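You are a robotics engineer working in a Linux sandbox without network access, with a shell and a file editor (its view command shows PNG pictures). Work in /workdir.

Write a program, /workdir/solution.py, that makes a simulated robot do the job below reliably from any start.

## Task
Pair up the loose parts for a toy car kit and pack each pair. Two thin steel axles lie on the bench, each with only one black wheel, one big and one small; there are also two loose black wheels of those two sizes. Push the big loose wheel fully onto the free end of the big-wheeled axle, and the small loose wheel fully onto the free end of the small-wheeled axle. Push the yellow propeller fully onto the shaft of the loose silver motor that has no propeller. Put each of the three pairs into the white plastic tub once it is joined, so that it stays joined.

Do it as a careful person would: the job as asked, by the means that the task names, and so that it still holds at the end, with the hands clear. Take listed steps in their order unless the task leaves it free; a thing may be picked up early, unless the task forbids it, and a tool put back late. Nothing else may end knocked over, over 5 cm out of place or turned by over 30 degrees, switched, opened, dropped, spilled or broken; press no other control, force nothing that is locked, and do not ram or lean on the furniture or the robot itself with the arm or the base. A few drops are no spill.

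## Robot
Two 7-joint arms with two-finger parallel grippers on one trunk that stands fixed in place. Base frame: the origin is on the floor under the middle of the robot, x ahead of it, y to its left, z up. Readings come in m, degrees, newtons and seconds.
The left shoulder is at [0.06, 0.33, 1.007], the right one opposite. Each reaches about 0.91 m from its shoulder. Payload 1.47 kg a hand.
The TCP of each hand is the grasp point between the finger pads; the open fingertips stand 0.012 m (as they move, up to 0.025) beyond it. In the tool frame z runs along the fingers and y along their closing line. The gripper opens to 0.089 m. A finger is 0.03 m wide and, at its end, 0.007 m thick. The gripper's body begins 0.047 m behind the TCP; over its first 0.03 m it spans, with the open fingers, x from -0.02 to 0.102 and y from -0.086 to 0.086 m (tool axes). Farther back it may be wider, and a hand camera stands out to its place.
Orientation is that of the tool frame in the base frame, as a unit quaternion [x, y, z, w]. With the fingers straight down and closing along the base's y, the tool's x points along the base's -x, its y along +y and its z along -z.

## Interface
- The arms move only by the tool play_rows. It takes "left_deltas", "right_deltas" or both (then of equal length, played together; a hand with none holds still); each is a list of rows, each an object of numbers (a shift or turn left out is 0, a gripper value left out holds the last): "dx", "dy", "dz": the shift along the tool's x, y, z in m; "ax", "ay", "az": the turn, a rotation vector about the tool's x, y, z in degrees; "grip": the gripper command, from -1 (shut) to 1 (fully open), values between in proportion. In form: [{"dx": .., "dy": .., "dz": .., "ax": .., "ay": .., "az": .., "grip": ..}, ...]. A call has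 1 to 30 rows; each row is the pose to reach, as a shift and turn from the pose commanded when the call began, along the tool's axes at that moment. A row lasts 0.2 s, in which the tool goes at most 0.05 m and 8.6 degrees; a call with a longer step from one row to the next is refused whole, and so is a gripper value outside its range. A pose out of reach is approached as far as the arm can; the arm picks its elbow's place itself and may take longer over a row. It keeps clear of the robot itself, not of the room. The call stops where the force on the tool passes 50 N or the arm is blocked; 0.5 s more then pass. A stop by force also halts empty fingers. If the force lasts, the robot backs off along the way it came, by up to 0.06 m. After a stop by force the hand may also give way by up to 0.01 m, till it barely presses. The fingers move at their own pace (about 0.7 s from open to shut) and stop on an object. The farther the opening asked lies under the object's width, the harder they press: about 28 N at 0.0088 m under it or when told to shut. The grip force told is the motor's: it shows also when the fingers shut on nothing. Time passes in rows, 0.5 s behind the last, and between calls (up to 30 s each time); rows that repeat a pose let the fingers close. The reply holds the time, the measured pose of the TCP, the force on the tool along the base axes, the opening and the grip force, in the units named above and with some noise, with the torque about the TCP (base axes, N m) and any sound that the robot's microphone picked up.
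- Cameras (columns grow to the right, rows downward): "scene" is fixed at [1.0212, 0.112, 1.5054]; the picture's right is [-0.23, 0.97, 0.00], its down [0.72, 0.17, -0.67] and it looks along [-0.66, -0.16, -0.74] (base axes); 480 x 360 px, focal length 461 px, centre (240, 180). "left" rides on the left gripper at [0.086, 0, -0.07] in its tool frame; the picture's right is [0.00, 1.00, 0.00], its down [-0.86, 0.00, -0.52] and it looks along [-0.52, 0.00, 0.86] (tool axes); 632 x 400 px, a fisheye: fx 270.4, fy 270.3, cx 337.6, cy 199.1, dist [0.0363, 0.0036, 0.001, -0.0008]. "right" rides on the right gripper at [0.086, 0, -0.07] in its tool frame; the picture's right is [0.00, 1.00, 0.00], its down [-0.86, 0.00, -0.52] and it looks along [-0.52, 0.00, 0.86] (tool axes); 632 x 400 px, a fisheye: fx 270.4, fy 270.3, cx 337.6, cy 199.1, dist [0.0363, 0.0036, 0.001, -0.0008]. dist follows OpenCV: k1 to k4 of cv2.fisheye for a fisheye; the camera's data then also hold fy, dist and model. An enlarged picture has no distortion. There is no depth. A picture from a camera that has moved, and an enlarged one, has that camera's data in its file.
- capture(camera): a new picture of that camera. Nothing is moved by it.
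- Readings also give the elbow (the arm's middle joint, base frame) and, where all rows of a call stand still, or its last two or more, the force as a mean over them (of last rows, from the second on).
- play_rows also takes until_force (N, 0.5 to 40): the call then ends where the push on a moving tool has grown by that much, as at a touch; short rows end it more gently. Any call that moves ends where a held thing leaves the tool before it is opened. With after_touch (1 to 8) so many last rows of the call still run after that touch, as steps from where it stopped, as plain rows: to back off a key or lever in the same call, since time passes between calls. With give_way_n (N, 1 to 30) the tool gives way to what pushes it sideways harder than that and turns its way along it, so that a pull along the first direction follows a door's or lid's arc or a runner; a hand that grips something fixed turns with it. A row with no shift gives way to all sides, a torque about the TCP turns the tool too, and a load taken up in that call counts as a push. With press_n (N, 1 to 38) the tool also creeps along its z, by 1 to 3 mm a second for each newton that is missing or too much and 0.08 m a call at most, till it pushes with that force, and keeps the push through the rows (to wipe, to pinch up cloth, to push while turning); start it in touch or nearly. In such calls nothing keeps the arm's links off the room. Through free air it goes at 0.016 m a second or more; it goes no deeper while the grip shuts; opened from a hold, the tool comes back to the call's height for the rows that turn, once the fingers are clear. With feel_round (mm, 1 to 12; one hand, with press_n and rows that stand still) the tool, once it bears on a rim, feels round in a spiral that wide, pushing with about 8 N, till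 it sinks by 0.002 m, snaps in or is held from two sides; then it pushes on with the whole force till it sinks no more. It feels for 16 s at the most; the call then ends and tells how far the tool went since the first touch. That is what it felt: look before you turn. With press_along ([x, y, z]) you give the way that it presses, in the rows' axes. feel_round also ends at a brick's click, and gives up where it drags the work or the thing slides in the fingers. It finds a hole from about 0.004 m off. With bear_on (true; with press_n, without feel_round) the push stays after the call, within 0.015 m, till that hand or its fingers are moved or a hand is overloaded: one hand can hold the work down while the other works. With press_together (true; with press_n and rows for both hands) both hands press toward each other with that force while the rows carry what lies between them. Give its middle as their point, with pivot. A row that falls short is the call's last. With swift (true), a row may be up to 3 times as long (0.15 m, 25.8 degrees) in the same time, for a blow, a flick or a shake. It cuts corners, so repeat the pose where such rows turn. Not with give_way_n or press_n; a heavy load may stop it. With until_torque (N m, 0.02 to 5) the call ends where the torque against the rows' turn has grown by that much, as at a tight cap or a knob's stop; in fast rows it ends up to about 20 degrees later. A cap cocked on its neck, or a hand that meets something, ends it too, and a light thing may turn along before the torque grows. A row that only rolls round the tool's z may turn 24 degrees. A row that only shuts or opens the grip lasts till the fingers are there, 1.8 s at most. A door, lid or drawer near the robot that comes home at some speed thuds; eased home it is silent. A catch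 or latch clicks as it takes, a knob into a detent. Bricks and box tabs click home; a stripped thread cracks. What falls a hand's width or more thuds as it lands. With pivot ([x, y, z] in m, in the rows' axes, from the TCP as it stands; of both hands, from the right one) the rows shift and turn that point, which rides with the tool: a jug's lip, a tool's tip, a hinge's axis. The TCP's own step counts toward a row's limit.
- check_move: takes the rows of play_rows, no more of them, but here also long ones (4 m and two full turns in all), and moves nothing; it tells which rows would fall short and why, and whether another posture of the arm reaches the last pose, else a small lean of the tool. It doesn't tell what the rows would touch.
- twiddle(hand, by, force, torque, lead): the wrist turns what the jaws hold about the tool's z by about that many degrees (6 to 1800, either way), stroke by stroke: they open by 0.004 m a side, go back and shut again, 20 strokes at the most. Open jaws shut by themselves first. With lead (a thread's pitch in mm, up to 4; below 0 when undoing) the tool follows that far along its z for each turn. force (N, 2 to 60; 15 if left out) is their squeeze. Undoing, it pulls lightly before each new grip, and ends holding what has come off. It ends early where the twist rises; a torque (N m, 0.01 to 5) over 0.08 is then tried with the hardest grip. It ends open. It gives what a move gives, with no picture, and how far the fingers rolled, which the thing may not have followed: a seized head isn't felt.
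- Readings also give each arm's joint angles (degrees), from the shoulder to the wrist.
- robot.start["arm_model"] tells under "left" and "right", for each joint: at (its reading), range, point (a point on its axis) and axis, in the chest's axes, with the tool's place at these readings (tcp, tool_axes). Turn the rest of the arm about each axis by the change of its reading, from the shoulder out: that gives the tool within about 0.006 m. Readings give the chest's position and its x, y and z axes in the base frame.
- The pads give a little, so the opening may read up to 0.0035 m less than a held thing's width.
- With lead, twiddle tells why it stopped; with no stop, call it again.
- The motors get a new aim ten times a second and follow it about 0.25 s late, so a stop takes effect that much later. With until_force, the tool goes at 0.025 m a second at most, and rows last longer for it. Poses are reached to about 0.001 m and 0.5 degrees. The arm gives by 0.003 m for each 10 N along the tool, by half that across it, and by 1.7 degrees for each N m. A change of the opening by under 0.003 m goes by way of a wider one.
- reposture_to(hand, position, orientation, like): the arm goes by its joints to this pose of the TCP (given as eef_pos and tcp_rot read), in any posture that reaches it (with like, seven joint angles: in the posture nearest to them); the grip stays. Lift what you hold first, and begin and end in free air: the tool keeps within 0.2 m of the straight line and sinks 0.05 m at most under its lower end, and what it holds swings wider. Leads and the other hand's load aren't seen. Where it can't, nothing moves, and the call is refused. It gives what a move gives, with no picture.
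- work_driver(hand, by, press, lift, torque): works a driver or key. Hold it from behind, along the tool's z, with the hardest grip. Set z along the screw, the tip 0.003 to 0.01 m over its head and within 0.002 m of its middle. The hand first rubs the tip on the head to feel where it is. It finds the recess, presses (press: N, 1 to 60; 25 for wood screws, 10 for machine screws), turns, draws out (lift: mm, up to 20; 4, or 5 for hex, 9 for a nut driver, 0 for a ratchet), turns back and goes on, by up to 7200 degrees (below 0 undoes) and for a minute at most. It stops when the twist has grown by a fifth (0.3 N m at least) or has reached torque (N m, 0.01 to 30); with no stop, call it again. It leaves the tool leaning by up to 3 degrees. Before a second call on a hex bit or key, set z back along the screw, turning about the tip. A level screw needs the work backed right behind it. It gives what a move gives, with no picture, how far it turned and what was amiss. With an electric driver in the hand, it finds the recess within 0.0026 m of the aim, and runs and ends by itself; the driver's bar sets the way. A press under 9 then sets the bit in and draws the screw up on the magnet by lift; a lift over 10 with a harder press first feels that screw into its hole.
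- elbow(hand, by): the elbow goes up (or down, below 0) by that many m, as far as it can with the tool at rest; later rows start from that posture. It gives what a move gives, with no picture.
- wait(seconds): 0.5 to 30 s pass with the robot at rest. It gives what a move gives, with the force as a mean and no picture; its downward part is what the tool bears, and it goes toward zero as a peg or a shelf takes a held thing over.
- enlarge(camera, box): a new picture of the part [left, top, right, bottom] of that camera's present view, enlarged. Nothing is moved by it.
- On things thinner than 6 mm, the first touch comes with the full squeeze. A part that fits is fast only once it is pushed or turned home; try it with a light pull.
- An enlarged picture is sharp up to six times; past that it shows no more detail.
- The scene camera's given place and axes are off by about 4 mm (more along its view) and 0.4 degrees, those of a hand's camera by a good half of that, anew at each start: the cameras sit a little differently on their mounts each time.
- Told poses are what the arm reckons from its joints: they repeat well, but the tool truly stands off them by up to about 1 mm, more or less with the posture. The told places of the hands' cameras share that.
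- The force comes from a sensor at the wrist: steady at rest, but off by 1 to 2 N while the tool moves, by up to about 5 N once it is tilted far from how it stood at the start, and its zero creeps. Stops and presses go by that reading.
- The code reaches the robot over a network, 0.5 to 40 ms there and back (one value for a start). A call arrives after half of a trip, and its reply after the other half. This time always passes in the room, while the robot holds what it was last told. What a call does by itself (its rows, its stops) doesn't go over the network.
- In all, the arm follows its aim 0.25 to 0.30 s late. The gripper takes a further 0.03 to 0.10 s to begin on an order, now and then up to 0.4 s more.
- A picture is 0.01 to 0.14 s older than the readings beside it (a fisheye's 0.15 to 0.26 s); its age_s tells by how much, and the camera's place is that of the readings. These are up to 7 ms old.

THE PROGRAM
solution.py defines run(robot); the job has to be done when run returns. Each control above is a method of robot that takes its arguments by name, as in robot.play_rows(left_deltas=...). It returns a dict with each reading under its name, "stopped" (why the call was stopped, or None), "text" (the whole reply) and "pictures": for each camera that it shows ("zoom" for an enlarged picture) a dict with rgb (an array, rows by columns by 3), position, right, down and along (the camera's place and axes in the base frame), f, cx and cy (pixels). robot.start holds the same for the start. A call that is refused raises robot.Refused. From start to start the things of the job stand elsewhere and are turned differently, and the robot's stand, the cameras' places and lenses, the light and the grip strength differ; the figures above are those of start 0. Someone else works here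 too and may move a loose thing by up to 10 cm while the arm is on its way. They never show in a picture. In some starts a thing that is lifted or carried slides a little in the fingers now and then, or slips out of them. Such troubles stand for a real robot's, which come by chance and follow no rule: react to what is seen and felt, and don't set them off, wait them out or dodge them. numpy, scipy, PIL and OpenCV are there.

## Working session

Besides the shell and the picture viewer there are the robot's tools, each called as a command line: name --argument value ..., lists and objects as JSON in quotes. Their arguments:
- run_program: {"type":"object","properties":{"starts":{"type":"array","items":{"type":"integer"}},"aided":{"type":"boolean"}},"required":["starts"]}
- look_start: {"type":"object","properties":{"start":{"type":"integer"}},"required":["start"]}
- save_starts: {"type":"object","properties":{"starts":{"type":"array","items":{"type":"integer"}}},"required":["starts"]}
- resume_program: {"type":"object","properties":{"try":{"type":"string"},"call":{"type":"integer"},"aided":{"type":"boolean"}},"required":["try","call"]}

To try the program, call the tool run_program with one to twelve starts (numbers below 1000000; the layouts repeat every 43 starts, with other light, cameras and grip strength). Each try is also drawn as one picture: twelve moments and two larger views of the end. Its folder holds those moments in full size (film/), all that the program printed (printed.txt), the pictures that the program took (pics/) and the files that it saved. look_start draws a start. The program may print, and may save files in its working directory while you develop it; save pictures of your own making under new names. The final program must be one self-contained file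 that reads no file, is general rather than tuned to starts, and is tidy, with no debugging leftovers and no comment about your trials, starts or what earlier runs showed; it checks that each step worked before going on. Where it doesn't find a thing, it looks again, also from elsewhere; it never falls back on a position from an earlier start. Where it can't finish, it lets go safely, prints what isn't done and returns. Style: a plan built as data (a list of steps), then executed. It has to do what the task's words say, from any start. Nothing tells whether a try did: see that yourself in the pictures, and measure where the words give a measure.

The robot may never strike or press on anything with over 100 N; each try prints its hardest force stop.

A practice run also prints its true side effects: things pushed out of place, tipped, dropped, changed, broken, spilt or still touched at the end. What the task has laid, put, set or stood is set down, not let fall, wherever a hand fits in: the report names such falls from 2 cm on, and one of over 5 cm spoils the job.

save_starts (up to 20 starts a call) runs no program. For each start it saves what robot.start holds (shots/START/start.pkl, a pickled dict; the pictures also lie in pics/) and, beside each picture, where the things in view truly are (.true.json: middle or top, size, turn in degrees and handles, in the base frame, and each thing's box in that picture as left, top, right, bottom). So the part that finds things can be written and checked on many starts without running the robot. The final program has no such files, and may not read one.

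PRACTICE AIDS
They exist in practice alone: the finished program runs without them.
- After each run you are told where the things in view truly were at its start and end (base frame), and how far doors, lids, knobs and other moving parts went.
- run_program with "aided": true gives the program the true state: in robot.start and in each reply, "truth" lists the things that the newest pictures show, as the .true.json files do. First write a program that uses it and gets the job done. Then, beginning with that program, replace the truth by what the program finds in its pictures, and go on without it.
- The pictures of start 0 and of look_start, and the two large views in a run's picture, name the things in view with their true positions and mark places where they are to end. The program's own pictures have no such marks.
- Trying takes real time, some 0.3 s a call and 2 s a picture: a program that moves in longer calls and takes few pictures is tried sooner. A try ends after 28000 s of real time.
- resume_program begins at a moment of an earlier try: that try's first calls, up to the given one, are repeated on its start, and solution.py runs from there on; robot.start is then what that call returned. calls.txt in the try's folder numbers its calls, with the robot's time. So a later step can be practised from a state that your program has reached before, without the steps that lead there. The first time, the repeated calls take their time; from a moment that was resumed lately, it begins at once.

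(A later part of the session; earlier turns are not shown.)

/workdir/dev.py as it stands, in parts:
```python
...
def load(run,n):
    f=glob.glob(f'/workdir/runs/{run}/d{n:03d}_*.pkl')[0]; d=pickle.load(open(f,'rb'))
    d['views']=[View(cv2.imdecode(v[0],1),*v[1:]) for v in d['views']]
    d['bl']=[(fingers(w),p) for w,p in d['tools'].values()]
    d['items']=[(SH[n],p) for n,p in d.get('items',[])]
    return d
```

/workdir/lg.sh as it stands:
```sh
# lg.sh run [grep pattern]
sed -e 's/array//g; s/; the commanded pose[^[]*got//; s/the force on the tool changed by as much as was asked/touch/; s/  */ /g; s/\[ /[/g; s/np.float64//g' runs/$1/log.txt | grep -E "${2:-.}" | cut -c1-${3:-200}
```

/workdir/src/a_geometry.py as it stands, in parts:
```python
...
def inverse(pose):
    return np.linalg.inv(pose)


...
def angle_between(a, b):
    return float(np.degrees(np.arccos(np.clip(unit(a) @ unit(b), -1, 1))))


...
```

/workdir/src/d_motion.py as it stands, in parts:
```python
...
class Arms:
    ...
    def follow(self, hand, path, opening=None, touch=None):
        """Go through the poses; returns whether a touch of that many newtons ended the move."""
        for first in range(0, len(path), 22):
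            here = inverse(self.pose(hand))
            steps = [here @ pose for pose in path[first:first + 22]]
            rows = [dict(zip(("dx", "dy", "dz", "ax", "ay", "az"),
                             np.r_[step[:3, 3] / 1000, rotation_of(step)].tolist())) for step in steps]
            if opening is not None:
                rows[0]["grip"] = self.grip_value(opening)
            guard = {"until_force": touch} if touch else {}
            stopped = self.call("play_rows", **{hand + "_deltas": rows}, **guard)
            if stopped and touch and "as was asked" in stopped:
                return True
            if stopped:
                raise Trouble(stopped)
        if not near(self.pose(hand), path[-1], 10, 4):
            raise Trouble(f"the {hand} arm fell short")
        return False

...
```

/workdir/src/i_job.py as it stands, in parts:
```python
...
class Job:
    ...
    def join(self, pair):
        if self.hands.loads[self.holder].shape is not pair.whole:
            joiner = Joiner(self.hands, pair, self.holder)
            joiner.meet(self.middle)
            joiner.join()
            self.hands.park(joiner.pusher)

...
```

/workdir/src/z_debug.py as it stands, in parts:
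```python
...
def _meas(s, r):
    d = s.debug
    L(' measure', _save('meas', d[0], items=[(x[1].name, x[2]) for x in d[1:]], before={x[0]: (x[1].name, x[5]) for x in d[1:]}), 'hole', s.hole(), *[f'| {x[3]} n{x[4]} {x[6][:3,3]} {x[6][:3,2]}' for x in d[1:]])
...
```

run_program --starts '[18,20,21,22,23,24,25,26,27,28]' --aided true

```text
start 18: the program ran to its end; ended at 375 s after 241 calls; force stops 0; side effects: none; picture: runs/024_start18/film.png
truly, at the start (base frame, m): big wheel set middle [0.648, 0.1, 0.798], turned -90.0 degrees; tub for flat batteries middle [0.696, -0.215, 0.815], turned -110.0 degrees; small wheel set middle [0.698, -0.1, 0.794], turned -90.0 degrees; can motor middle [0.687, 0.22, 0.794], turned -90.0 degrees; small pull-off wheel middle [0.59, 0.2, 0.785], turned -90.0 degrees; big pull-off wheel middle [0.59, -0.02, 0.785], turned -90.0 degrees
truly, at the end (base frame, m): big wheel set middle [0.681, -0.209, 0.8], turned -17.0 degrees; tub for flat batteries middle [0.696, -0.215, 0.815], turned -110.0 degrees; small wheel set middle [0.715, -0.214, 0.796], turned -19.0 degrees; can motor middle [0.7, -0.209, 0.812], turned -115.0 degrees; yellow propeller middle [0.677, -0.198, 0.819], turned -123.0 degrees; big pull-off wheel middle [0.691, -0.176, 0.8], turned -17.0 degrees; small pull-off wheel middle [0.726, -0.181, 0.796], turned -19.0 degrees
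truly, parts that move: front car wheels turns from 0 (shut) to 360 (open) degrees: -0.1 at the start, -0.1 to -0.1 on the way, -0.1 at the end; rear car wheels turns from 0 (shut) to 360 (open) degrees: -0.1 at the start, -0.1 to -0.1 on the way, -0.1 at the end; pink car propeller turns from 0 (shut) to 360 (open) degrees: -0 at the start, -0 to -0 on the way, -0 at the end; battery test key slides from 0 (shut) to 3 (open) mm: -0 at the start, -0 to -0 on the way, -0 at the end; red switch rocker turns from -12 (shut) to 12 (open) degrees: -12 at the start, -12 to -12 on the way, -12 at the end; kitchen scale tare button slides from 0 (shut) to 2 (open) mm: -0 at the start, -0 to -0 on the way, -0 at the end; wired switch rocker turns from -12 (shut) to 12 (open) degrees: -12 at the start, -12 to -12 on the way, -12 at the end
All three pairs are joined and lie in the tub.

start 20: the program ran to its end; ended at 544 s after 353 calls; force stops 0; side effects: none; picture: runs/024_start20/film.png
truly, at the start (base frame, m): big wheel set middle [0.598, 0.1, 0.798], turned -90.0 degrees; tub for flat batteries middle [0.686, -0.239, 0.815], turned -96.0 degrees; small wheel set middle [0.648, -0.1, 0.794], turned -90.0 degrees; can motor middle [0.637, 0.22, 0.794], turned -90.0 degrees; big pull-off wheel middle [0.54, -0.02, 0.785], turned -90.0 degrees; small pull-off wheel middle [0.54, 0.2, 0.785], turned -90.0 degrees; yellow propeller middle [0.682, 0.005, 0.785], turned -90.0 degrees
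truly, at the end (base frame, m): big wheel set middle [0.661, -0.234, 0.8], turned -5.0 degrees; tub for flat batteries middle [0.686, -0.239, 0.815], turned -95.0 degrees; small wheel set middle [0.678, -0.241, 0.796], turned 179.0 degrees; can motor middle [0.692, -0.232, 0.805], turned -62.0 degrees; yellow propeller middle [0.668, -0.235, 0.815], turned -33.0 degrees; small pull-off wheel middle [0.677, -0.275, 0.796], turned 178.0 degrees; big pull-off wheel middle [0.665, -0.2, 0.8], turned -5.0 degrees; kitchen scale tare button middle [0.779, -0.29, 0.799], slid to -0.0 (shut 0.0, open 0.002)
truly, parts that move: front car wheels turns from 0 (shut) to 360 (open) degrees: -0.1 at the start, -0.1 to -0.1 on the way, -0.1 at the end; rear car wheels turns from 0 (shut) to 360 (open) degrees: -0.1 at the start, -0.1 to -0.1 on the way, -0.1 at the end; pink car propeller turns from 0 (shut) to 360 (open) degrees: -0 at the start, -0 to -0 on the way, -0 at the end; red switch rocker turns from -12 (shut) to 12 (open) degrees: -12 at the start, -12 to -12 on the way, -12 at the end; battery test key slides from 0 (shut) to 3 (open) mm: -0 at the start, -0 to -0 on the way, -0 at the end; tester needle turns from 0 (shut) to 80 (open) degrees: 0 at the start, 0 to 0 on the way, 0 at the end; kitchen scale tare button slides from 0 (shut) to 2 (open) mm: -0 at the start, -0 to -0 on the way, -0 at the end; wired switch rocker turns from -12 (shut) to 12 (open) degrees: -12 at the start, -12 to -12 on the way, -12 at the end
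join and pack the motor with propeller: the motor with propeller does not show in the tub
join and pack the motor with propeller: not found: propeller, motor
NOT DONE: join and pack the motor with propeller

start 21: the program ran to its end; ended at 785 s after 516 calls; force stops 0; side effects: none; picture: runs/024_start21/film.png
truly, at the start (base frame, m): big wheel set middle [0.598, 0.1, 0.798], turned -90.0 degrees; tub for flat batteries middle [0.597, -0.253, 0.815], turned -164.0 degrees; small wheel set middle [0.647, -0.1, 0.794], turned -90.0 degrees; can motor middle [0.637, 0.22, 0.794], turned -90.0 degrees; big pull-off wheel middle [0.54, -0.02, 0.785], turned -90.0 degrees; small pull-off wheel middle [0.54, 0.2, 0.785], turned -90.0 degrees
truly, at the end (base frame, m): big wheel set middle [0.593, -0.228, 0.8], turned -76.0 degrees; tub for flat batteries middle [0.596, -0.252, 0.815], turned -164.0 degrees; small wheel set middle [0.605, -0.271, 0.796], turned -75.0 degrees; can motor middle [0.603, -0.255, 0.8], turned 15.0 degrees; small pull-off wheel middle [0.638, -0.262, 0.796], turned -75.0 degrees; big pull-off wheel middle [0.627, -0.22, 0.8], turned 104.0 degrees; kitchen scale tare button middle [0.779, -0.29, 0.799], slid to -0.0 (shut 0.0, open 0.002); battery clip middle [0.803, 0.399, 0.806], turned -139.0 degrees
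truly, parts that move: front car wheels turns from 0 (shut) to 360 (open) degrees: -0.1 at the start, -0.1 to -0.1 on the way, -0.1 at the end; rear car wheels turns from 0 (shut) to 360 (open) degrees: -0.1 at the start, -0.1 to -0.1 on the way, -0.1 at the end; pink car propeller turns from 0 (shut) to 360 (open) degrees: -0 at the start, -0 to -0 on the way, -0 at the end; red switch rocker turns from -12 (shut) to 12 (open) degrees: -12 at the start, -12 to -12 on the way, -12 at the end; battery test key slides from 0 (shut) to 3 (open) mm: -0 at the start, -0 to -0 on the way, -0 at the end; tester needle turns from 0 (shut) to 80 (open) degrees: 0 at the start, 0 to 0 on the way, 0 at the end; kitchen scale tare button slides from 0 (shut) to 2 (open) mm: -0 at the start, -0 to -0 on the way, -0 at the end; wired switch rocker turns from -12 (shut) to 12 (open) degrees: -12 at the start, -12 to -12 on the way, -12 at the end
join and pack the motor with propeller: stopped in row 13 (left hand): the held thing left the tool; the commanded pose is now the measured one
join and pack the motor with propeller: stopped in row 9 (right hand): the held thing left the tool; the commanded pose is now the measured one
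join and pack the motor with propeller: stopped in row 15 (left hand): the held thing left the tool; the commanded pose is now the measured one
join and pack the motor with propeller: stopped in row 7 (right hand): the held thing left the tool; the commanded pose is now the measured one
All three pairs are joined and lie in the tub.

start 22: the program ran to its end; ended at 524 s after 330 calls; force stops 0; side effects: none; picture: runs/024_start22/film.png
truly, at the start (base frame, m): big wheel set middle [0.648, 0.1, 0.798], turned -90.0 degrees; tub for flat batteries middle [0.693, -0.225, 0.815], turned -97.0 degrees; small wheel set middle [0.697, -0.1, 0.794], turned -90.0 degrees; can motor middle [0.687, 0.22, 0.794], turned -90.0 degrees; small pull-off wheel middle [0.59, 0.2, 0.785], turned -90.0 degrees; big pull-off wheel middle [0.59, -0.02, 0.785], turned -90.0 degrees
truly, at the end (base frame, m): big wheel set middle [0.676, -0.221, 0.8], turned 0.0 degrees; tub for flat batteries middle [0.693, -0.224, 0.815], turned -97.0 degrees; small wheel set middle [0.712, -0.221, 0.796], turned -7.0 degrees; can motor middle [0.693, -0.217, 0.812], turned 78.0 degrees; yellow propeller middle [0.666, -0.217, 0.811], turned 78.0 degrees; big pull-off wheel middle [0.676, -0.187, 0.8], turned 0.0 degrees; small pull-off wheel middle [0.716, -0.187, 0.796], turned -7.0 degrees
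truly, parts that move: red switch rocker turns from -12 (shut) to 12 (open) degrees: -12 at the start, -12 to -12 on the way, -12 at the end; front car wheels turns from 0 (shut) to 360 (open) degrees: -0.1 at the start, -0.1 to -0.1 on the way, -0.1 at the end; rear car wheels turns from 0 (shut) to 360 (open) degrees: -0.1 at the start, -0.1 to -0.1 on the way, -0.1 at the end; pink car propeller turns from 0 (shut) to 360 (open) degrees: -0 at the start, -0 to -0 on the way, -0 at the end; battery test key slides from 0 (shut) to 3 (open) mm: -0 at the start, -0 to -0 on the way, -0 at the end; kitchen scale tare button slides from 0 (shut) to 2 (open) mm: -0 at the start, -0 to -0 on the way, -0 at the end; wired switch rocker turns from -12 (shut) to 12 (open) degrees: -12 at the start, -12 to -12 on the way, -12 at the end
join and pack the motor with propeller: the motor is no longer where it was
join and pack the motor with propeller: stopped in row 10 (right hand): the held thing left the tool; the commanded pose is now the measured one
All three pairs are joined and lie in the tub.

start 23: the program ran to its end; ended at 479 s after 289 calls; force stops 0; side effects: none; picture: runs/024_start23/film.png
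truly, at the start (base frame, m): big wheel set middle [0.598, 0.1, 0.798], turned -90.0 degrees; tub for flat batteries middle [0.664, -0.275, 0.815], turned 151.0 degrees; small wheel set middle [0.648, -0.1, 0.794], turned -90.0 degrees; can motor middle [0.637, 0.22, 0.794], turned -90.0 degrees; small pull-off wheel middle [0.54, 0.2, 0.785], turned -90.0 degrees
truly, at the end (base frame, m): big wheel set middle [0.675, -0.261, 0.8], turned 61.0 degrees; tub for flat batteries middle [0.669, -0.278, 0.815], turned 151.0 degrees; small wheel set middle [0.657, -0.287, 0.796], turned 61.0 degrees; can motor middle [0.666, -0.277, 0.815], turned -33.0 degrees; yellow propeller middle [0.648, -0.296, 0.812], turned -33.0 degrees; small pull-off wheel middle [0.627, -0.271, 0.796], turned 61.0 degrees; big pull-off wheel middle [0.645, -0.244, 0.8], turned 61.0 degrees; kitchen scale tare button middle [0.779, -0.29, 0.799], slid to -0.0 (shut 0.0, open 0.002); battery clip middle [0.803, 0.399, 0.806], turned -139.0 degrees
truly, parts that move: front car wheels turns from 0 (shut) to 360 (open) degrees: -0.1 at the start, -0.1 to -0.1 on the way, -0.1 at the end; rear car wheels turns from 0 (shut) to 360 (open) degrees: -0.1 at the start, -0.1 to -0.1 on the way, -0.1 at the end; pink car propeller turns from 0 (shut) to 360 (open) degrees: -0 at the start, -0 to -0 on the way, -0 at the end; red switch rocker turns from -12 (shut) to 12 (open) degrees: -12 at the start, -12 to -12 on the way, -12 at the end; battery test key slides from 0 (shut) to 3 (open) mm: -0 at the start, -0 to -0 on the way, -0 at the end; tester needle turns from 0 (shut) to 80 (open) degrees: 0 at the start, 0 to 0 on the way, 0 at the end; kitchen scale tare button slides from 0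 (shut) to 2 (open) mm: -0 at the start, -0 to -0 on the way, -0 at the end; wired switch rocker turns from -12 (shut) to 12 (open) degrees: -12 at the start, -12 to -12 on the way, -12 at the end
join and pack the motor with propeller: the motor is no longer where it was
All three pairs are joined and lie in the tub.

start 24: the program ran to its end; ended at 379 s after 243 calls; force stops 0; side effects: none; picture: runs/024_start24/film.png
truly, at the start (base frame, m): big wheel set middle [0.598, 0.05, 0.798], turned -90.0 degrees; tub for flat batteries middle [0.668, -0.288, 0.815], turned 87.0 degrees; small wheel set middle [0.647, -0.15, 0.794], turned -90.0 degrees; can motor middle [0.637, 0.17, 0.794], turned -90.0 degrees; small pull-off wheel middle [0.54, 0.15, 0.785], turned -90.0 degrees; big pull-off wheel middle [0.54, -0.07, 0.785], turned -90.0 degrees
truly, at the end (base frame, m): big wheel set middle [0.648, -0.285, 0.8], turned 5.0 degrees; tub for flat batteries middle [0.668, -0.289, 0.815], turned 87.0 degrees; small wheel set middle [0.691, -0.28, 0.796], turned -3.0 degrees; can motor middle [0.666, -0.286, 0.809], turned -100.0 degrees; yellow propeller middle [0.643, -0.282, 0.823], turned -156.0 degrees; big pull-off wheel middle [0.645, -0.25, 0.8], turned 5.0 degrees; small pull-off wheel middle [0.692, -0.245, 0.796], turned -3.0 degrees; kitchen scale tare button middle [0.779, -0.34, 0.799], slid to -0.0 (shut 0.0, open 0.002); battery clip middle [0.803, 0.349, 0.806], turned -139.0 degrees
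truly, parts that move: front car wheels turns from 0 (shut) to 360 (open) degrees: -0.1 at the start, -0.1 to -0.1 on the way, -0.1 at the end; rear car wheels turns from 0 (shut) to 360 (open) degrees: -0.1 at the start, -0.1 to -0.1 on the way, -0.1 at the end; pink car propeller turns from 0 (shut) to 360 (open) degrees: -0 at the start, -0 to -0 on the way, -0 at the end; battery test key slides from 0 (shut) to 3 (open) mm: -0 at the start, -0 to -0 on the way, -0 at the end; red switch rocker turns from -12 (shut) to 12 (open) degrees: -12 at the start, -12 to -12 on the way, -12 at the end; kitchen scale tare button slides from 0 (shut) to 2 (open) mm: -0 at the start, -0 to -0 on the way, -0 at the end; tester needle turns from 0 (shut) to 80 (open) degrees: 0 at the start, 0 to 0 on the way, 0 at the end; wired switch rocker turns from -12 (shut) to 12 (open) degrees: -12 at the start, -12 to -12 on the way, -12 at the end
All three pairs are joined and lie in the tub.

start 25: the program crashed; ended at 311 s after 206 calls; force stops 0; side effects: motor is still touched; picture: runs/024_start25/film.png
truly, at the start (base frame, m): big wheel set middle [0.598, 0.1, 0.798], turned -90.0 degrees; tub for flat batteries middle [0.567, -0.215, 0.815], turned 20.0 degrees; small wheel set middle [0.647, -0.1, 0.794], turned -90.0 degrees; can motor middle [0.637, 0.22, 0.794], turned -90.0 degrees; small pull-off wheel middle [0.54, 0.2, 0.785], turned -90.0 degrees; big pull-off wheel middle [0.54, -0.02, 0.785], turned -90.0 degrees
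truly, at the end (base frame, m): big wheel set middle [0.564, -0.199, 0.8], turned -69.0 degrees; tub for flat batteries middle [0.567, -0.215, 0.815], turned 20.0 degrees; small wheel set middle [0.574, -0.233, 0.796], turned -70.0 degrees; can motor middle [0.577, 0.0, 0.794], turned -89.0 degrees; big pull-off wheel middle [0.596, -0.187, 0.8], turned -69.0 degrees; small pull-off wheel middle [0.606, -0.221, 0.796], turned -70.0 degrees; red switch rocker middle [0.79, 0.085, 0.793], turned to -12.0 degrees (shut -12.0, open 12.0); red rocker switch middle [0.792, 0.085, 0.787], turned -75.0 degrees; yellow propeller middle [0.576, 0.328, 0.785], turned -91.0 degrees; battery tester middle [0.88, 0.02, 0.795], turned -90.0 degrees; kitchen scale tare button middle [0.779, -0.29, 0.799], slid to -0.0 (shut 0.0, open 0.002); kitchen scale middle [0.865, -0.235, 0.789], turned -90.0 degrees; battery clip middle [0.803, 0.399, 0.806], turned -139.0 degrees; old block battery middle [0.979, -0.038, 0.788], turned -59.0 degrees; front car wheels middle [0.804, 0.387, 0.794], turned to -0.1 degrees (shut 0.0, open 360.0); block battery middle [0.981, 0.079, 0.788], turned -76.0 degrees
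truly, parts that move: red switch rocker turns from -12 (shut) to 12 (open) degrees: -12 at the start, -12 to -12 on the way, -12 at the end; front car wheels turns from 0 (shut) to 360 (open) degrees: -0.1 at the start, -0.1 to -0.1 on the way, -0.1 at the end; pink car propeller turns from 0 (shut) to 360 (open) degrees: -0 at the start, -0 to -0 on the way, -0 at the end; rear car wheels turns from 0 (shut) to 360 (open) degrees: -0.1 at the start, -0.1 to -0.1 on the way, -0.1 at the end; battery test key slides from 0 (shut) to 3 (open) mm: -0 at the start, -0 to -0 on the way, -0 at the end; tester needle turns from 0 (shut) to 80 (open) degrees: 0 at the start, 0 to 0 on the way, 0 at the end; kitchen scale tare button slides from 0 (shut) to 2 (open) mm: -0 at the start, -0 to -0 on the way, -0 at the end; wired switch rocker turns from -12 (shut) to 12 (open) degrees: -12 at the start, -12 to -12 on the way, -12 at the end
join and pack the motor with propeller: the motor is not held properly
Traceback (most recent call last):
  File "solution.py", line 1507, in carry_out
    step(job, stage.subject)
    ~~~~^^^^^^^^^^^^^^^^^^^^
  File "solution.py", line 1462, in pick_up
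    self.hands.take(hand, shape, for_joining=True)
    ~~~~~~~~~~~~~~~^^^^^^^^^^^^^^^^^^^^^^^^^^^^^^^
  File "solution.py", line 1548, in g
    r = f(self, *a, **k); return r
  File "solution.py", line 1032, in take
    self.check_hold(hand)
    ~~~~~~~~~~~~~~~^^^^^^
  File "solution.py", line 941, in check_hold
    raise Trouble(f"the {load.shape.name} is not held properly")
<run_path>.Trouble: the motor is not held properly

During handling of the above exception, another exception occurred:

Traceback (most recent call last):
  File "solution.py", line 1520, in run
    if carry_out(job, stage):
       ~~~~~~~~~^^^^^^^^^^^^
  File "solution.py", line 1511, in carry_out
    job.clear_away()
    ~~~~~~~~~~~~~~^^
  File "solution.py", line 1483, in clear_away
    self.hands.park(hand)
    ~~~~~~~~~~~~~~~^^^^^^
  File "solution.py", line 965, in park
    self.go_empty(hand, frame((400, SIDE[hand] * 380, self.bench.height + 220), -Z, -SIDE[hand] * Y))
    ~~~~~~~~~~~~~^^^^^^^^^^^^^^^^^^^^^^^^^^^^^^^^^^^^^^^^^^^^^^^^^^^^^^^^^^^^^^^^^^^^^^^^^^^^^^^^^^^^
  File "solution.py", line 961, in go_empty
    self.arms.swing(hand, goal)
    ~~~~~~~~~~~~~~~^^^^^^^^^^^^
  File "solution.py", line 702, in swing
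    raise Trouble(stopped)
<run_path>.Trouble: stopped (right hand): the held thing left the tool; the commanded pose is now the measured one

start 26: the program ran to its end; ended at 423 s after 273 calls; force stops 0; side effects: none; picture: runs/024_start26/film.png
truly, at the start (base frame, m): big wheel set middle [0.598, 0.05, 0.798], turned -90.0 degrees; tub for flat batteries middle [0.664, -0.338, 0.815], turned -173.0 degrees; small wheel set middle [0.647, -0.15, 0.794], turned -90.0 degrees; can motor middle [0.637, 0.17, 0.794], turned -90.0 degrees; big pull-off wheel middle [0.54, -0.07, 0.785], turned -90.0 degrees; small pull-off wheel middle [0.54, 0.15, 0.785], turned -90.0 degrees; yellow propeller middle [0.682, -0.045, 0.785], turned -90.0 degrees
truly, at the end (base frame, m): big wheel set middle [0.658, -0.322, 0.8], turned 97.0 degrees; tub for flat batteries middle [0.664, -0.338, 0.815], turned -173.0 degrees; small wheel set middle [0.661, -0.364, 0.796], turned 102.0 degrees; can motor middle [0.66, -0.349, 0.808], turned 3.0 degrees; big pull-off wheel middle [0.623, -0.326, 0.8], turned 96.0 degrees; small pull-off wheel middle [0.627, -0.371, 0.796], turned -78.0 degrees; yellow propeller middle [0.665, -0.375, 0.81], turned 178.0 degrees; kitchen scale tare button middle [0.779, -0.34, 0.799], slid to -0.0 (shut 0.0, open 0.002); battery clip middle [0.803, 0.349, 0.806], turned -139.0 degrees
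truly, parts that move: red switch rocker turns from -12 (shut) to 12 (open) degrees: -12 at the start, -12 to -12 on the way, -12 at the end; front car wheels turns from 0 (shut) to 360 (open) degrees: -0.1 at the start, -0.1 to -0.1 on the way, -0.1 at the end; rear car wheels turns from 0 (shut) to 360 (open) degrees: -0.1 at the start, -0.1 to -0.1 on the way, -0.1 at the end; pink car propeller turns from 0 (shut) to 360 (open) degrees: -0 at the start, -0 to -0 on the way, -0 at the end; battery test key slides from 0 (shut) to 3 (open) mm: -0 at the start, -0 to -0 on the way, -0 at the end; kitchen scale tare button slides from 0 (shut) to 2 (open) mm: -0 at the start, -0 to -0 on the way, -0 at the end; tester needle turns from 0 (shut) to 80 (open) degrees: 0 at the start, 0 to 0 on the way, 0 at the end; wired switch rocker turns from -12 (shut) to 12 (open) degrees: -12 at the start, -12 to -12 on the way, -12 at the end
join and pack the motor with propeller: stopped in row 22 (left hand): the held thing left the tool; the commanded pose is now the measured one
All three pairs are joined and lie in the tub.

start 27: the program ran to its end; ended at 415 s after 274 calls; force stops 0; side effects: none; picture: runs/024_start27/film.png
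truly, at the start (base frame, m): big wheel set middle [0.598, 0.15, 0.798], turned -90.0 degrees; tub for flat batteries middle [0.61, -0.213, 0.815], turned -95.0 degrees; small wheel set middle [0.647, -0.05, 0.794], turned -90.0 degrees; can motor middle [0.637, 0.27, 0.794], turned -90.0 degrees; big pull-off wheel middle [0.54, 0.03, 0.785], turned -90.0 degrees; small pull-off wheel middle [0.54, 0.25, 0.785], turned -90.0 degrees
truly, at the end (base frame, m): big wheel set middle [0.593, -0.21, 0.8], turned 4.0 degrees; tub for flat batteries middle [0.61, -0.213, 0.815], turned -95.0 degrees; small wheel set middle [0.636, -0.214, 0.796], turned -5.0 degrees; can motor middle [0.612, -0.208, 0.809], turned -97.0 degrees; yellow propeller middle [0.588, -0.199, 0.815], turned -80.0 degrees; big pull-off wheel middle [0.591, -0.176, 0.8], turned 4.0 degrees; small pull-off wheel middle [0.639, -0.18, 0.796], turned -5.0 degrees
truly, parts that move: front car wheels turns from 0 (shut) to 360 (open) degrees: -0.1 at the start, -0.1 to -0.1 on the way, -0.1 at the end; rear car wheels turns from 0 (shut) to 360 (open) degrees: -0.1 at the start, -0.1 to -0.1 on the way, -0.1 at the end; pink car propeller turns from 0 (shut) to 360 (open) degrees: -0 at the start, -0 to -0 on the way, -0 at the end; battery test key slides from 0 (shut) to 3 (open) mm: -0 at the start, -0 to -0 on the way, -0 at the end; tester needle turns from 0 (shut) to 80 (open) degrees: 0 at the start, 0 to 0 on the way, 0 at the end; red switch rocker turns from -12 (shut) to 12 (open) degrees: -12 at the start, -12 to -12 on the way, -12 at the end; kitchen scale tare button slides from 0 (shut) to 2 (open) mm: -0 at the start, -0 to -0 on the way, -0 at the end; wired switch rocker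 turns from -12 (shut) to 12 (open) degrees: -12 at the start, -12 to -12 on the way, -12 at the end
join and pack the motor with propeller: stopped in row 14 (left hand): the held thing left the tool; the commanded pose is now the measured one
All three pairs are joined and lie in the tub.

start 28: the program ran to its end; ended at 550 s after 362 calls; force stops 0; side effects: none; picture: runs/024_start28/film.png
truly, at the start (base frame, m): big wheel set middle [0.548, 0.1, 0.798], turned -90.0 degrees; tub for flat batteries middle [0.498, -0.277, 0.815], turned -85.0 degrees; small wheel set middle [0.597, -0.1, 0.794], turned -90.0 degrees; can motor middle [0.587, 0.22, 0.794], turned -90.0 degrees; big pull-off wheel middle [0.49, -0.02, 0.785], turned -90.0 degrees; small pull-off wheel middle [0.49, 0.2, 0.785], turned -90.0 degrees; yellow propeller middle [0.632, 0.005, 0.785], turned -90.0 degrees; kitchen scale tare button middle [0.729, -0.29, 0.799], slid to -0.0 (shut 0.0, open 0.002)
truly, at the end (base frame, m): big wheel set middle [0.521, -0.267, 0.8], turned 3.0 degrees; tub for flat batteries middle [0.498, -0.277, 0.815], turned -85.0 degrees; small wheel set middle [0.474, -0.275, 0.796], turned 11.0 degrees; can motor middle [0.493, -0.265, 0.804], turned -54.0 degrees; yellow propeller middle [0.472, -0.26, 0.817], turned -110.0 degrees; small pull-off wheel middle [0.467, -0.241, 0.796], turned 10.0 degrees; big pull-off wheel middle [0.518, -0.233, 0.8], turned 3.0 degrees; kitchen scale tare button middle [0.729, -0.29, 0.799], slid to -0.0 (shut 0.0, open 0.002); battery clip middle [0.753, 0.399, 0.806], turned -139.0 degrees; front car wheels middle [0.754, 0.387, 0.794], turned to -0.1 degrees (shut 0.0, open 360.0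); fan car middle [0.774, 0.367, 0.82], turned -139.0 degrees; rear car wheels middle [0.784, 0.36, 0.798], turned to -0.1 degrees (shut 0.0, open 360.0); pink car propeller middle [0.81, 0.341, 0.831], turned to -0.0 degrees (shut 0.0, open 360.0)
truly, parts that move: kitchen scale tare button slides from 0 (shut) to 2 (open) mm: -0 at the start, -0 to -0 on the way, -0 at the end; battery test key slides from 0 (shut) to 3 (open) mm: -0 at the start, -0 to -0 on the way, -0 at the end; pink car propeller turns from 0 (shut) to 360 (open) degrees: -0 at the start, -0 to -0 on the way, -0 at the end; front car wheels turns from 0 (shut) to 360 (open) degrees: -0.1 at the start, -0.1 to -0.1 on the way, -0.1 at the end; rear car wheels turns from 0 (shut) to 360 (open) degrees: -0.1 at the start, -0.1 to -0.1 on the way, -0.1 at the end; red switch rocker turns from -12 (shut) to 12 (open) degrees: -12 at the start, -12 to -12 on the way, -12 at the end; tester needle turns from 0 (shut) to 80 (open) degrees: 0 at the start, 0 to 0 on the way, 0 at the end; wired switch rocker turns from -12 (shut) to 12 (open) degrees: -12 at the start, -12 to -12 on the way, -12 at the end
join and pack the motor with propeller: stopped in row 16 (left hand): the held thing left the tool; the commanded pose is now the measured one
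join and pack the motor with propeller: stopped in row 13 (right hand): the held thing left the tool; the commanded pose is now the measured one
join and pack the motor with propeller: stopped in row 4 (left hand): the held thing left the tool; the commanded pose is now the measured one
All three pairs are joined and lie in the tub.
```

```bash
cd /workdir; for s in 21 22 25 26 27 28; do echo == $s; sh lg.sh 024_start$s 'take (left|right) (motor|prop)|TROUBLE|call|set down|meet|\] bench' 230 | awk -F'[][]' '$2>235 || $2<20' | sed -e "s/'_run_code', '<module>', //; s/play_rows //; s/ ('d[0-9]*',/ (/"; done
```

```text
== 21
[266] take left motor ( ([641.63, 217.62, 794.76]), ([0.82])) w 27.1 bench 780.7 (0, ([1., -0.]), ([-0.1 , 0. , 13.58]))
[274] set down left [580.5 -1.9 808.2]
[296] take left propeller ( ([681.14, -2.22, 786.35]), ([0.83])) w 60.7 bench 780.7 (0, ([0.69, 0.72]), ([-10.85, -1.26, 14.69]))
[316] take right motor ( ([579.63, -1.5 , 793.16]), ([0.83])) w 27.1 bench 780.7 (0, ([1., -0.]), ([-0.22, -0. , 13.54]))
[325] meet [579.43 -0.04 843.5 ]
[382] call stopped in row 13 (left hand): the held thing left the tool; the commanded pose is now the measured one None
[382] TROUBLE stopped in row 13 (left hand): the held thing left the tool; the commanded pose is now the measured one ['probe', '_n', 'nudge', 'glide', 'follow']
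[390] set down left [583.1 328.8 817.5]
[401] call stopped in row 13 (right hand): the held thing left the tool; the commanded pose is now the measured one None
[401] TROUBLE stopped in row 13 (right hand): the held thing left the tool; the commanded pose is now the measured one ['let_go', '<lambda>', 'set_down', 'carry', 'follow']
[401] set down right RAISED [580.4 -0.7 831.5]
[436] take left propeller ( ([550.68, 312.12, 786.28]), ([0.8])) w 61.2 bench 780.7 (0, ([0.56, -0.83]), ([-10.03, -1.26, 14.11]))
[454] take right motor ( ([599.82, -1.68, 792.52]), ([0.8])) w 27.1 bench 780.7 (0, ([0.83, -0.56]), ([-0.1 , 0. , 13.47]))
[456] call stopped in row 9 (right hand): the held thing left the tool; the commanded pose is now the measured one None
[456] TROUBLE stopped in row 9 (right hand): the held thing left the tool; the commanded pose is now the measured one ['carry_out', 'join', 'meet', 'carry', 'follow']
[456] meet RAISED [579.07 1.02 841.27]
[458] call stopped in row 8 (left hand): the held thing left the tool; the commanded pose is now the measured one None
[458] TROUBLE stopped in row 8 (left hand): the held thing left the tool; the commanded pose is now the measured one ['let_go', '<lambda>', 'set_down', 'carry', 'follow']
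[458] set down left RAISED [573.5 323.1 835.5]
[502] take left propeller ( ([545.19, 366.6 , 786.38]), ([0.77])) w 61.6 bench 780.7 (0, ([0.57, -0.82]), ([-10.3 , -1.26, 14.13]))
[518] take right motor ( ([590.54, -23.94, 792.22]), ([0.84])) w 27.1 bench 780.7 (0, ([0.5 , -0.86]), ([-0.86, 0. , 13.59]))
[526] meet [579.65 -0.12 843.36]
[559] call stopped in row 15 (left hand): the held thing left the tool; the commanded pose is now the measured one None
[559] TROUBLE stopped in row 15 (left hand): the held thing left the tool; the commanded pose is now the measured one ['probe', '_n', 'nudge', 'glide', 'follow']
[566] TROUBLE the left arm fell short ['<lambda>', 'set_down', 'carry', 'glide', 'follow']
[566] set down left RAISED [584.4 311.5 829.6]
[570] set down left [597.8 295.7 813.5]
[582] set down right [575.6 -3.7 808.5]
[620] take left propeller ( ([625.76, 309.31, 786.32]), ([0.82])) w 60.7 bench 780.7 (0, ([0.99, -0.12]), ([-9.77, -1.26, 14.02]))
[637] take right motor ( ([574.14, -3.1 , 794.1 ]), ([0.87])) w 27.1 bench 780.7 (0, ([0.51, -0.86]), ([-0.01, 0. , 13.06]))
[640] call stopped in row 7 (right hand): the held thing left the tool; the commanded pose is now the measured one None
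[640] TROUBLE stopped in row 7 (right hand): the held thing left the tool; the commanded pose is now the measured one ['carry_out', 'join', 'meet', 'carry', 'follow']
[640] meet RAISED [580.2 0.11 843.13]
[646] set down left [583.3 319.3 802.3]
[692] take left propeller ( ([571.9 , 322.06, 786.07]), ([0.83])) w 60.7 bench 780.7 (0, ([0.99, -0.16]), ([-10.24, -1.26, 14.25]))
[710] take right motor ( ([579.81, -1.98, 794.4 ]), ([0.89])) w 27.1 bench 780.7 (0, ([-0.01, -1. ]), ([0.22, -0. , 12.96]))
[717] meet [580.62 -1.22 843.08]
== 22
[271] TROUBLE the motor is no longer where it was ['<module>', 'run', 'carry_out', 'bring_near', 'take']
[271] take left motor RAISED ( ([685.02, 220.52, 789.07]), ([0.02])) w 43.5 bench 779.5 None
[307] take left motor ( ([653.84, 177.59, 792.78]), ([0.84])) w 27.2 bench 779.5 (0, ([0.82, 0.57]), ([-0.31, 0. , 13.01]))
[315] set down left [579.6 1.3 806.5]
[339] take left propeller ( ([729.46, -0.05, 785.56]), ([0.79])) w 61.2 bench 779.5 (12, ([-0.95, 0.23]), ([-1.71, -1.26, 17.47]))
[361] take right motor ( ([579.66, 2.18, 794.1 ]), ([0.88])) w 27.2 bench 779.5 (0, ([0.82, 0.58]), ([-0.45, 0. , 14.74]))
[365] call stopped in row 10 (right hand): the held thing left the tool; the commanded pose is now the measured one None
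[365] TROUBLE stopped in row 10 (right hand): the held thing left the tool; the commanded pose is now the measured one ['carry_out', 'join', 'meet', 'carry', 'follow']
[365] meet RAISED [561.94 0.66 839.53]
[374] set down left [578.5 324.6 803.7]
[422] take left propeller ( ([573.11, 322.87, 785.95]), ([0.8])) w 61.2 bench 779.5 (0, ([-0.96, 0.27]), ([-9.65, -1.26, 14.23]))
[443] take right motor ( ([595.31, 2.06, 791.46]), ([0.77])) w 27.2 bench 779.5 (0, ([0.99, 0.11]), ([-0.51, 0. , 13.58]))
[454] meet [605.03 0.81 842.68]
[476] call stopped in row 11 (left hand): touch snap
== 25
[249] take left motor ( ([640.59, 217.59, 792.82]), ([0.84])) w 27.1 bench 780.1 (0, ([1., 0.]), ([-0.6 , 0. , 14.15]))
[256] set down left [580.8 -2.4 807.9]
[279] take left propeller ( ([680.27, -2.39, 786.07]), ([0.81])) w 61.1 bench 780.1 (0, ([0.69, 0.72]), ([-10.73, -1.26, 14.15]))
[298] TROUBLE the motor is not held properly ['run', 'carry_out', 'pick_up', 'take', 'check_hold']
[298] take right motor RAISED ( ([579.7 , -1.87, 793.09]), ([0.84])) w 0.0 bench 780.1 (0, ([1. , 0.01]), ([-0.6 , 0. , 13.96]))
[305] set down left [582.9 328.5 801.6]
[311] call reposture_to stopped (right hand): the held thing left the tool; the commanded pose is now the measured one None
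[311] TROUBLE stopped (right hand): the held thing left the tool; the commanded pose is now the measured one ['carry_out', 'clear_away', 'park', 'go_empty', 'swing']
== 26
[262] take left motor ( ([638.92, 171.01, 792.69]), ([0.85])) w 27.3 bench 780.0 (0, ([1. , 0.01]), ([-0.16, 0. , 13.87]))
[269] set down left [579.8 -1.9 807.9]
[293] take left propeller ( ([679.15, -51.02, 784.62]), ([0.8])) w 61.2 bench 780.0 (6, ([-0.97, 0.23]), ([-4.14, -1.26, 15.64]))
[300] call stopped in row 22 (left hand): the held thing left the tool; the commanded pose is now the measured one None
[300] TROUBLE stopped in row 22 (left hand): the held thing left the tool; the commanded pose is now the measured one ['run', 'carry_out', 'pick_up', 'carry', 'follow']
[335] take left propeller ( ([555.61, 295.6 , 784.86]), ([0.84])) w 61.2 bench 780.0 (0, ([0.8 , 0.61]), ([-10.83, -1.26, 13.76]))
[351] take right motor ( ([582.89, -1.65, 793.93]), ([0.81])) w 27.3 bench 780.0 (0, ([1., -0.]), ([-0.24, -0. , 13.77]))
[360] meet [580.1 -0.39 841.87]
[374] call stopped in row 12 (left hand): touch snap
== 27
[259] take left motor ( ([642.91, 269.63, 793.25]), ([0.86])) w 27.2 bench 779.8 (0, ([1., -0.]), ([-0.02, 0. , 13.21]))
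[266] set down left [580.1 -2.4 811.9]
[290] take left propeller ( ([681.17, 50.18, 784.03]), ([0.84])) w 61.2 bench 779.8 (0, ([0.69, 0.72]), ([-10.31, -1.26, 13.4 ]))
[293] call stopped in row 14 (left hand): the held thing left the tool; the commanded pose is now the measured one None
[293] TROUBLE stopped in row 14 (left hand): the held thing left the tool; the commanded pose is now the measured one ['run', 'carry_out', 'pick_up', 'carry', 'follow']
[330] take left propeller ( ([608.83, 218.12, 784.96]), ([0.83])) w 61.6 bench 779.8 (0, ([1. , -0.04]), ([-10.05, -1.26, 13.62]))
[349] take right motor ( ([579.72, -3.37, 794.13]), ([0.85])) w 27.2 bench 779.8 (0, ([1., -0.]), ([-0.26, -0. , 13.69]))
[358] meet [629.44 49.56 841.87]
[369] call stopped in row 17 (left hand): touch snap
== 28
[276] take left motor ( ([589.52, 219.3 , 793.45]), ([0.85])) w 27.2 bench 779.9 (0, ([1., 0.]), ([0.12, -0. , 13.46]))
[284] set down left [544.1 15.3 807.7]
[307] take left propeller ( ([628.55, -1.51, 784.81]), ([0.84])) w 61.2 bench 779.9 (0, ([0.69, 0.72]), ([-10.96, -1.26, 14.16]))
[312] call stopped in row 16 (left hand): the held thing left the tool; the commanded pose is now the measured one None
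[312] TROUBLE stopped in row 16 (left hand): the held thing left the tool; the commanded pose is now the measured one ['run', 'carry_out', 'pick_up', 'carry', 'follow']
[350] take left propeller ( ([567.91, 239.9 , 784.9 ]), ([0.82])) w 61.2 bench 779.9 (0, ([1. , -0.06]), ([-10.26, -1.26, 14.06]))
[368] take right motor ( ([545.65, 15.48, 793.45]), ([0.82])) w 27.2 bench 779.9 (0, ([1., 0.]), ([0.38, 0. , 14.26]))
[372] call stopped in row 13 (right hand): the held thing left the tool; the commanded pose is now the measured one None
[372] TROUBLE stopped in row 13 (right hand): the held thing left the tool; the commanded pose is now the measured one ['carry_out', 'join', 'meet', 'carry', 'follow']
[372] meet RAISED [579.7 -0.19 842.67]
[376] call stopped in row 3 (left hand): the held thing left the tool; the commanded pose is now the measured one None
[376] TROUBLE stopped in row 3 (left hand): the held thing left the tool; the commanded pose is now the measured one ['<lambda>', 'set_down', 'carry', 'glide', 'follow']
[376] set down left RAISED [584.7 320.6 860.3]
[423] take left propeller ( ([589.62, 288.9 , 785.32]), ([0.84])) w 61.2 bench 779.9 (0, ([0.72, 0.69]), ([-11.06, -1.26, 14.04]))
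[428] call stopped in row 4 (left hand): the held thing left the tool; the commanded pose is now the measured one None
[428] TROUBLE stopped in row 4 (left hand): the held thing left the tool; the commanded pose is now the measured one ['carry_out', 'pick_up', 'carry', 'glide', 'follow']
[465] take left propeller ( ([522.84, 374.59, 784.75]), ([0.73])) w 61.2 bench 779.9 (0, ([0.73, -0.68]), ([-10.34, -1.26, 14.1 ]))
[483] take right motor ( ([585.71, -39.36, 794.12]), ([0.86])) w 27.2 bench 779.9 (0, ([0.16, -0.99]), ([0.07, 0. , 14.68]))
[491] meet [580.66 -0.39 842.68]
[505] call stopped in row 12 (left hand): touch snap
```

```bash
cd /workdir && tail -22 runs/024_start25/calls.txt | cut -c1-260; ls runs/024_start25/film; ls runs/024_start25/*.pkl | tail -4
```

```text
185 277.1 s play_rows
186 278.1 s play_rows
187 279.2 s play_rows
188 283.1 s play_rows
189 284.1 s play_rows
190 287.3 s reposture_to
191 288.0 s play_rows
192 288.1 s enlarge
193 289.8 s play_rows
194 291.4 s play_rows
195 291.4 s enlarge
196 294.2 s play_rows
197 295.1 s play_rows
198 296.5 s play_rows
199 298.2 s play_rows
200 300.2 s play_rows
201 301.1 s play_rows
202 304.3 s play_rows
203 305.2 s play_rows
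204 306.9 s play_rows
205 307.9 s play_rows
206 310.6 s reposture_to
00_0s.png
01_23s.png
02_47s.png
03_62s.png
04_82s.png
05_104s.png
06_130s.png
07_152s.png
08_180s.png
09_214s.png
10_268s.png
11_311s.png
runs/024_start25/d029_see.pkl
runs/024_start25/d030_take.pkl
runs/024_start25/d031_see.pkl
runs/024_start25/d032_take.pkl
```

View /workdir/runs/024_start25/film.png

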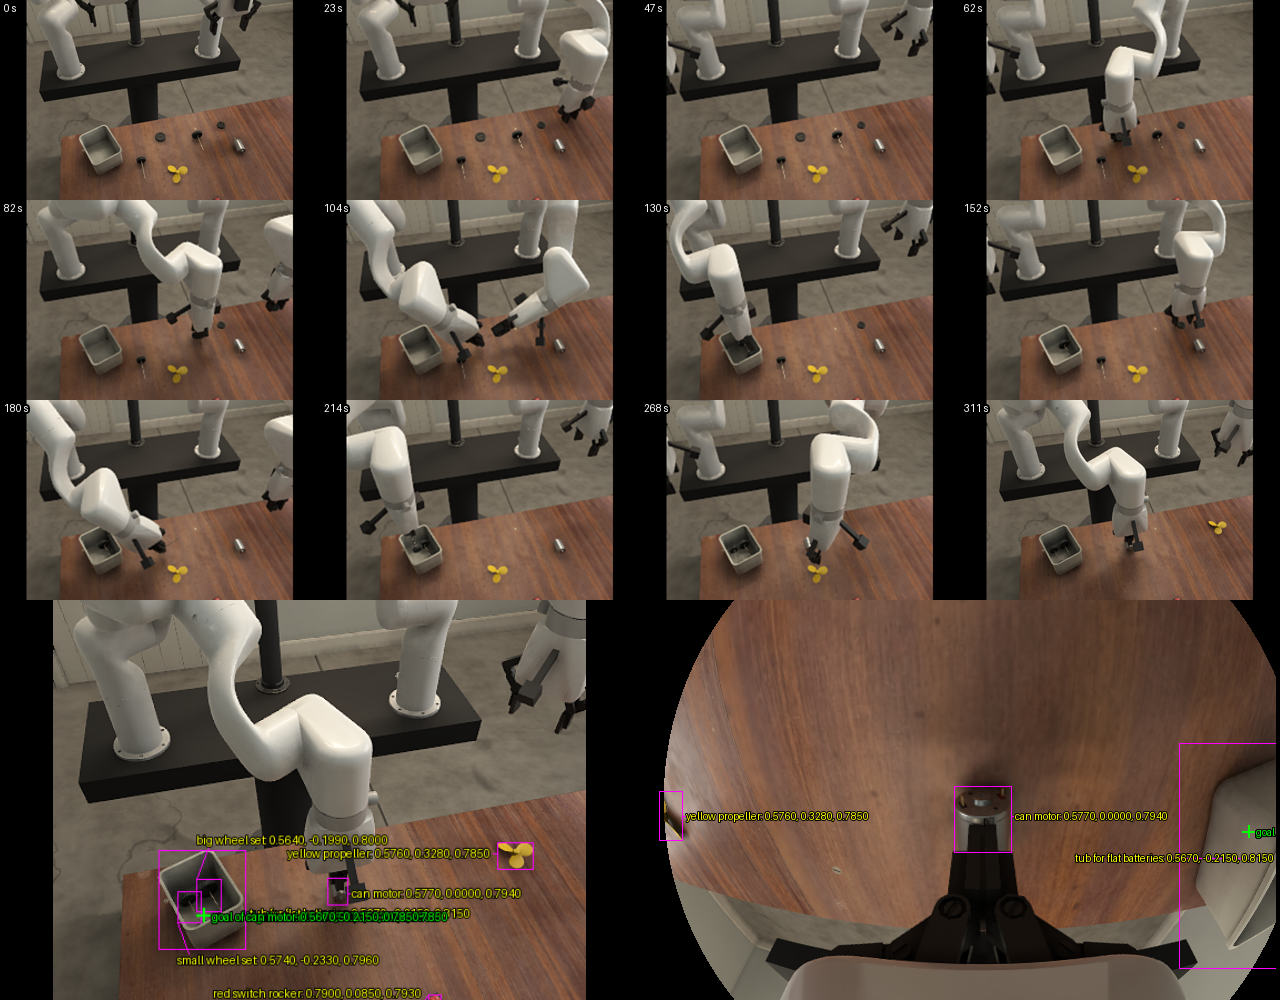

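```bash
cd /workdir && cat > t9.py <<'E'
from dev import *
import re
for run in sorted(glob.glob(f'runs/{sys.argv[1]}')):
    out=[]
    for f in sorted(glob.glob(run+'/d*_meas.pkl')):
        d=pickle.load(open(f,'rb'))
        for (name,pose),(h,(n2,bef)) in zip(d['items'],d['before'].items()):
            now=inverse(d['tools'][h][1])@pose
            dv=now[:3,3]-bef[:3,3]; a=angle_between(now[:3,2],bef[:3,2])
            if np.linalg.norm(dv)>2.5 or a>4: out.append(f"{f[-12:-9]} {name[:7]} x{dv[0]:.0f} z{dv[2]:.0f} a{a:.0f}")
    log=open(run+'/log.txt').read()
    print(run[5:],'lost',len(re.findall('call .*left the tool',log)),'|',' ; '.join(out))
E
python t9.py '02[14]_*'; python t9.py '019_*'
```

```text
021_start15 lost 0 | 013 big loo x1 z-5 a2
021_start16 lost 0 | 033 motor x0 z-2 a2
021_start17 lost 0 | 021 small l x-4 z1 a1
021_start18 lost 0 | 
021_start19 lost 0 | 032 motor x-1 z5 a1
021_start3 lost 0 | 020 small l x-3 z-2 a1
024_start18 lost 0 | 012 big loo x1 z2 a1 ; 012 big-whe x2 z-2 a0 ; 020 small l x-1 z2 a1 ; 020 small-w x2 z-2 a1
024_start20 lost 0 | 
024_start21 lost 6 | 012 big loo x-0 z4 a1 ; 012 big-whe x2 z-2 a0 ; 021 small l x-3 z3 a2 ; 021 small-w x1 z-3 a1 ; 033 propell x-2 z3 a0 ; 033 motor x2 z-2 a2 ; 034 propell x-0 z-2 a9 ; 052 propell x-2 z3 a1 ; 052 motor x4 z-2 a1 ; 053 propell x2 z-7 a31 ; 070 propell x-3 z3 a1 ; 070 motor x2 z-2 a1
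024_start22 lost 1 | 021 small-w x2 z-2 a0 ; 045 motor x1 z-2 a1
024_start23 lost 0 | 013 big loo x-1 z3 a1 ; 021 small l x-4 z3 a1
024_start24 lost 0 | 012 big loo x-3 z3 a1 ; 021 small l x-5 z4 a1
024_start25 lost 1 | 012 big loo x-1 z3 a1 ; 012 big-whe x1 z-2 a1 ; 021 small l x-3 z4 a1 ; 021 small-w x1 z-5 a0
024_start26 lost 1 | 013 big loo x1 z-4 a0 ; 038 propell x2 z-1 a0
024_start27 lost 1 | 013 big loo x-3 z1 a1 ; 013 big-whe x-1 z-2 a1 ; 022 small l x-5 z0 a1 ; 022 small-w x-1 z-3 a0 ; 040 propell x-2 z3 a1
024_start28 lost 4 | 
019_start11 lost 2 | 013 big loo x1 z2 a1 ; 013 big-whe x1 z-3 a1 ; 049 propell x3 z-0 a1
019_start12 lost 0 | 018 big loo x-1 z4 a2 ; 018 big-whe x1 z-2 a1 ; 027 small l x-2 z4 a1 ; 027 small-w x1 z-2 a1 ; 039 propell x0 z2 a0 ; 039 motor x3 z-3 a1
019_start13 lost 0 | 013 big loo x1 z2 a1 ; 033 motor x1 z-3 a1
019_start14 lost 0 | 013 big loo x-2 z3 a1 ; 013 big-whe x-0 z-4 a1 ; 022 small l x3 z1 a3 ; 022 small-w x-0 z-4 a1 ; 023 small l x-0 z1 a9 ; 024 small l x2 z-2 a2 ; 025 small l x-0 z0 a6 ; 026 small l x1 z-2 a1 ; 028 small l x1 z-0 a7 ; 029 small l x-1 z1 a5 ; 030 small l x1 z-1 a6 ; 031 small l x0 z-1 a10 ; 032 small l x-1 z1 a13 ; 033 small l x3 z-1 a6 ; 043 small l x-4 z-1 a0 ; 056 propell x2 z-2 a2
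019_start15 lost 4 | 036 small-w x-0 z-3 a0 ; 072 propell x5 z-3 a3
019_start3 lost 0 | 020 small l x-3 z1 a1
019_start5 lost 0 | 
019_start7 lost 0 | 
```

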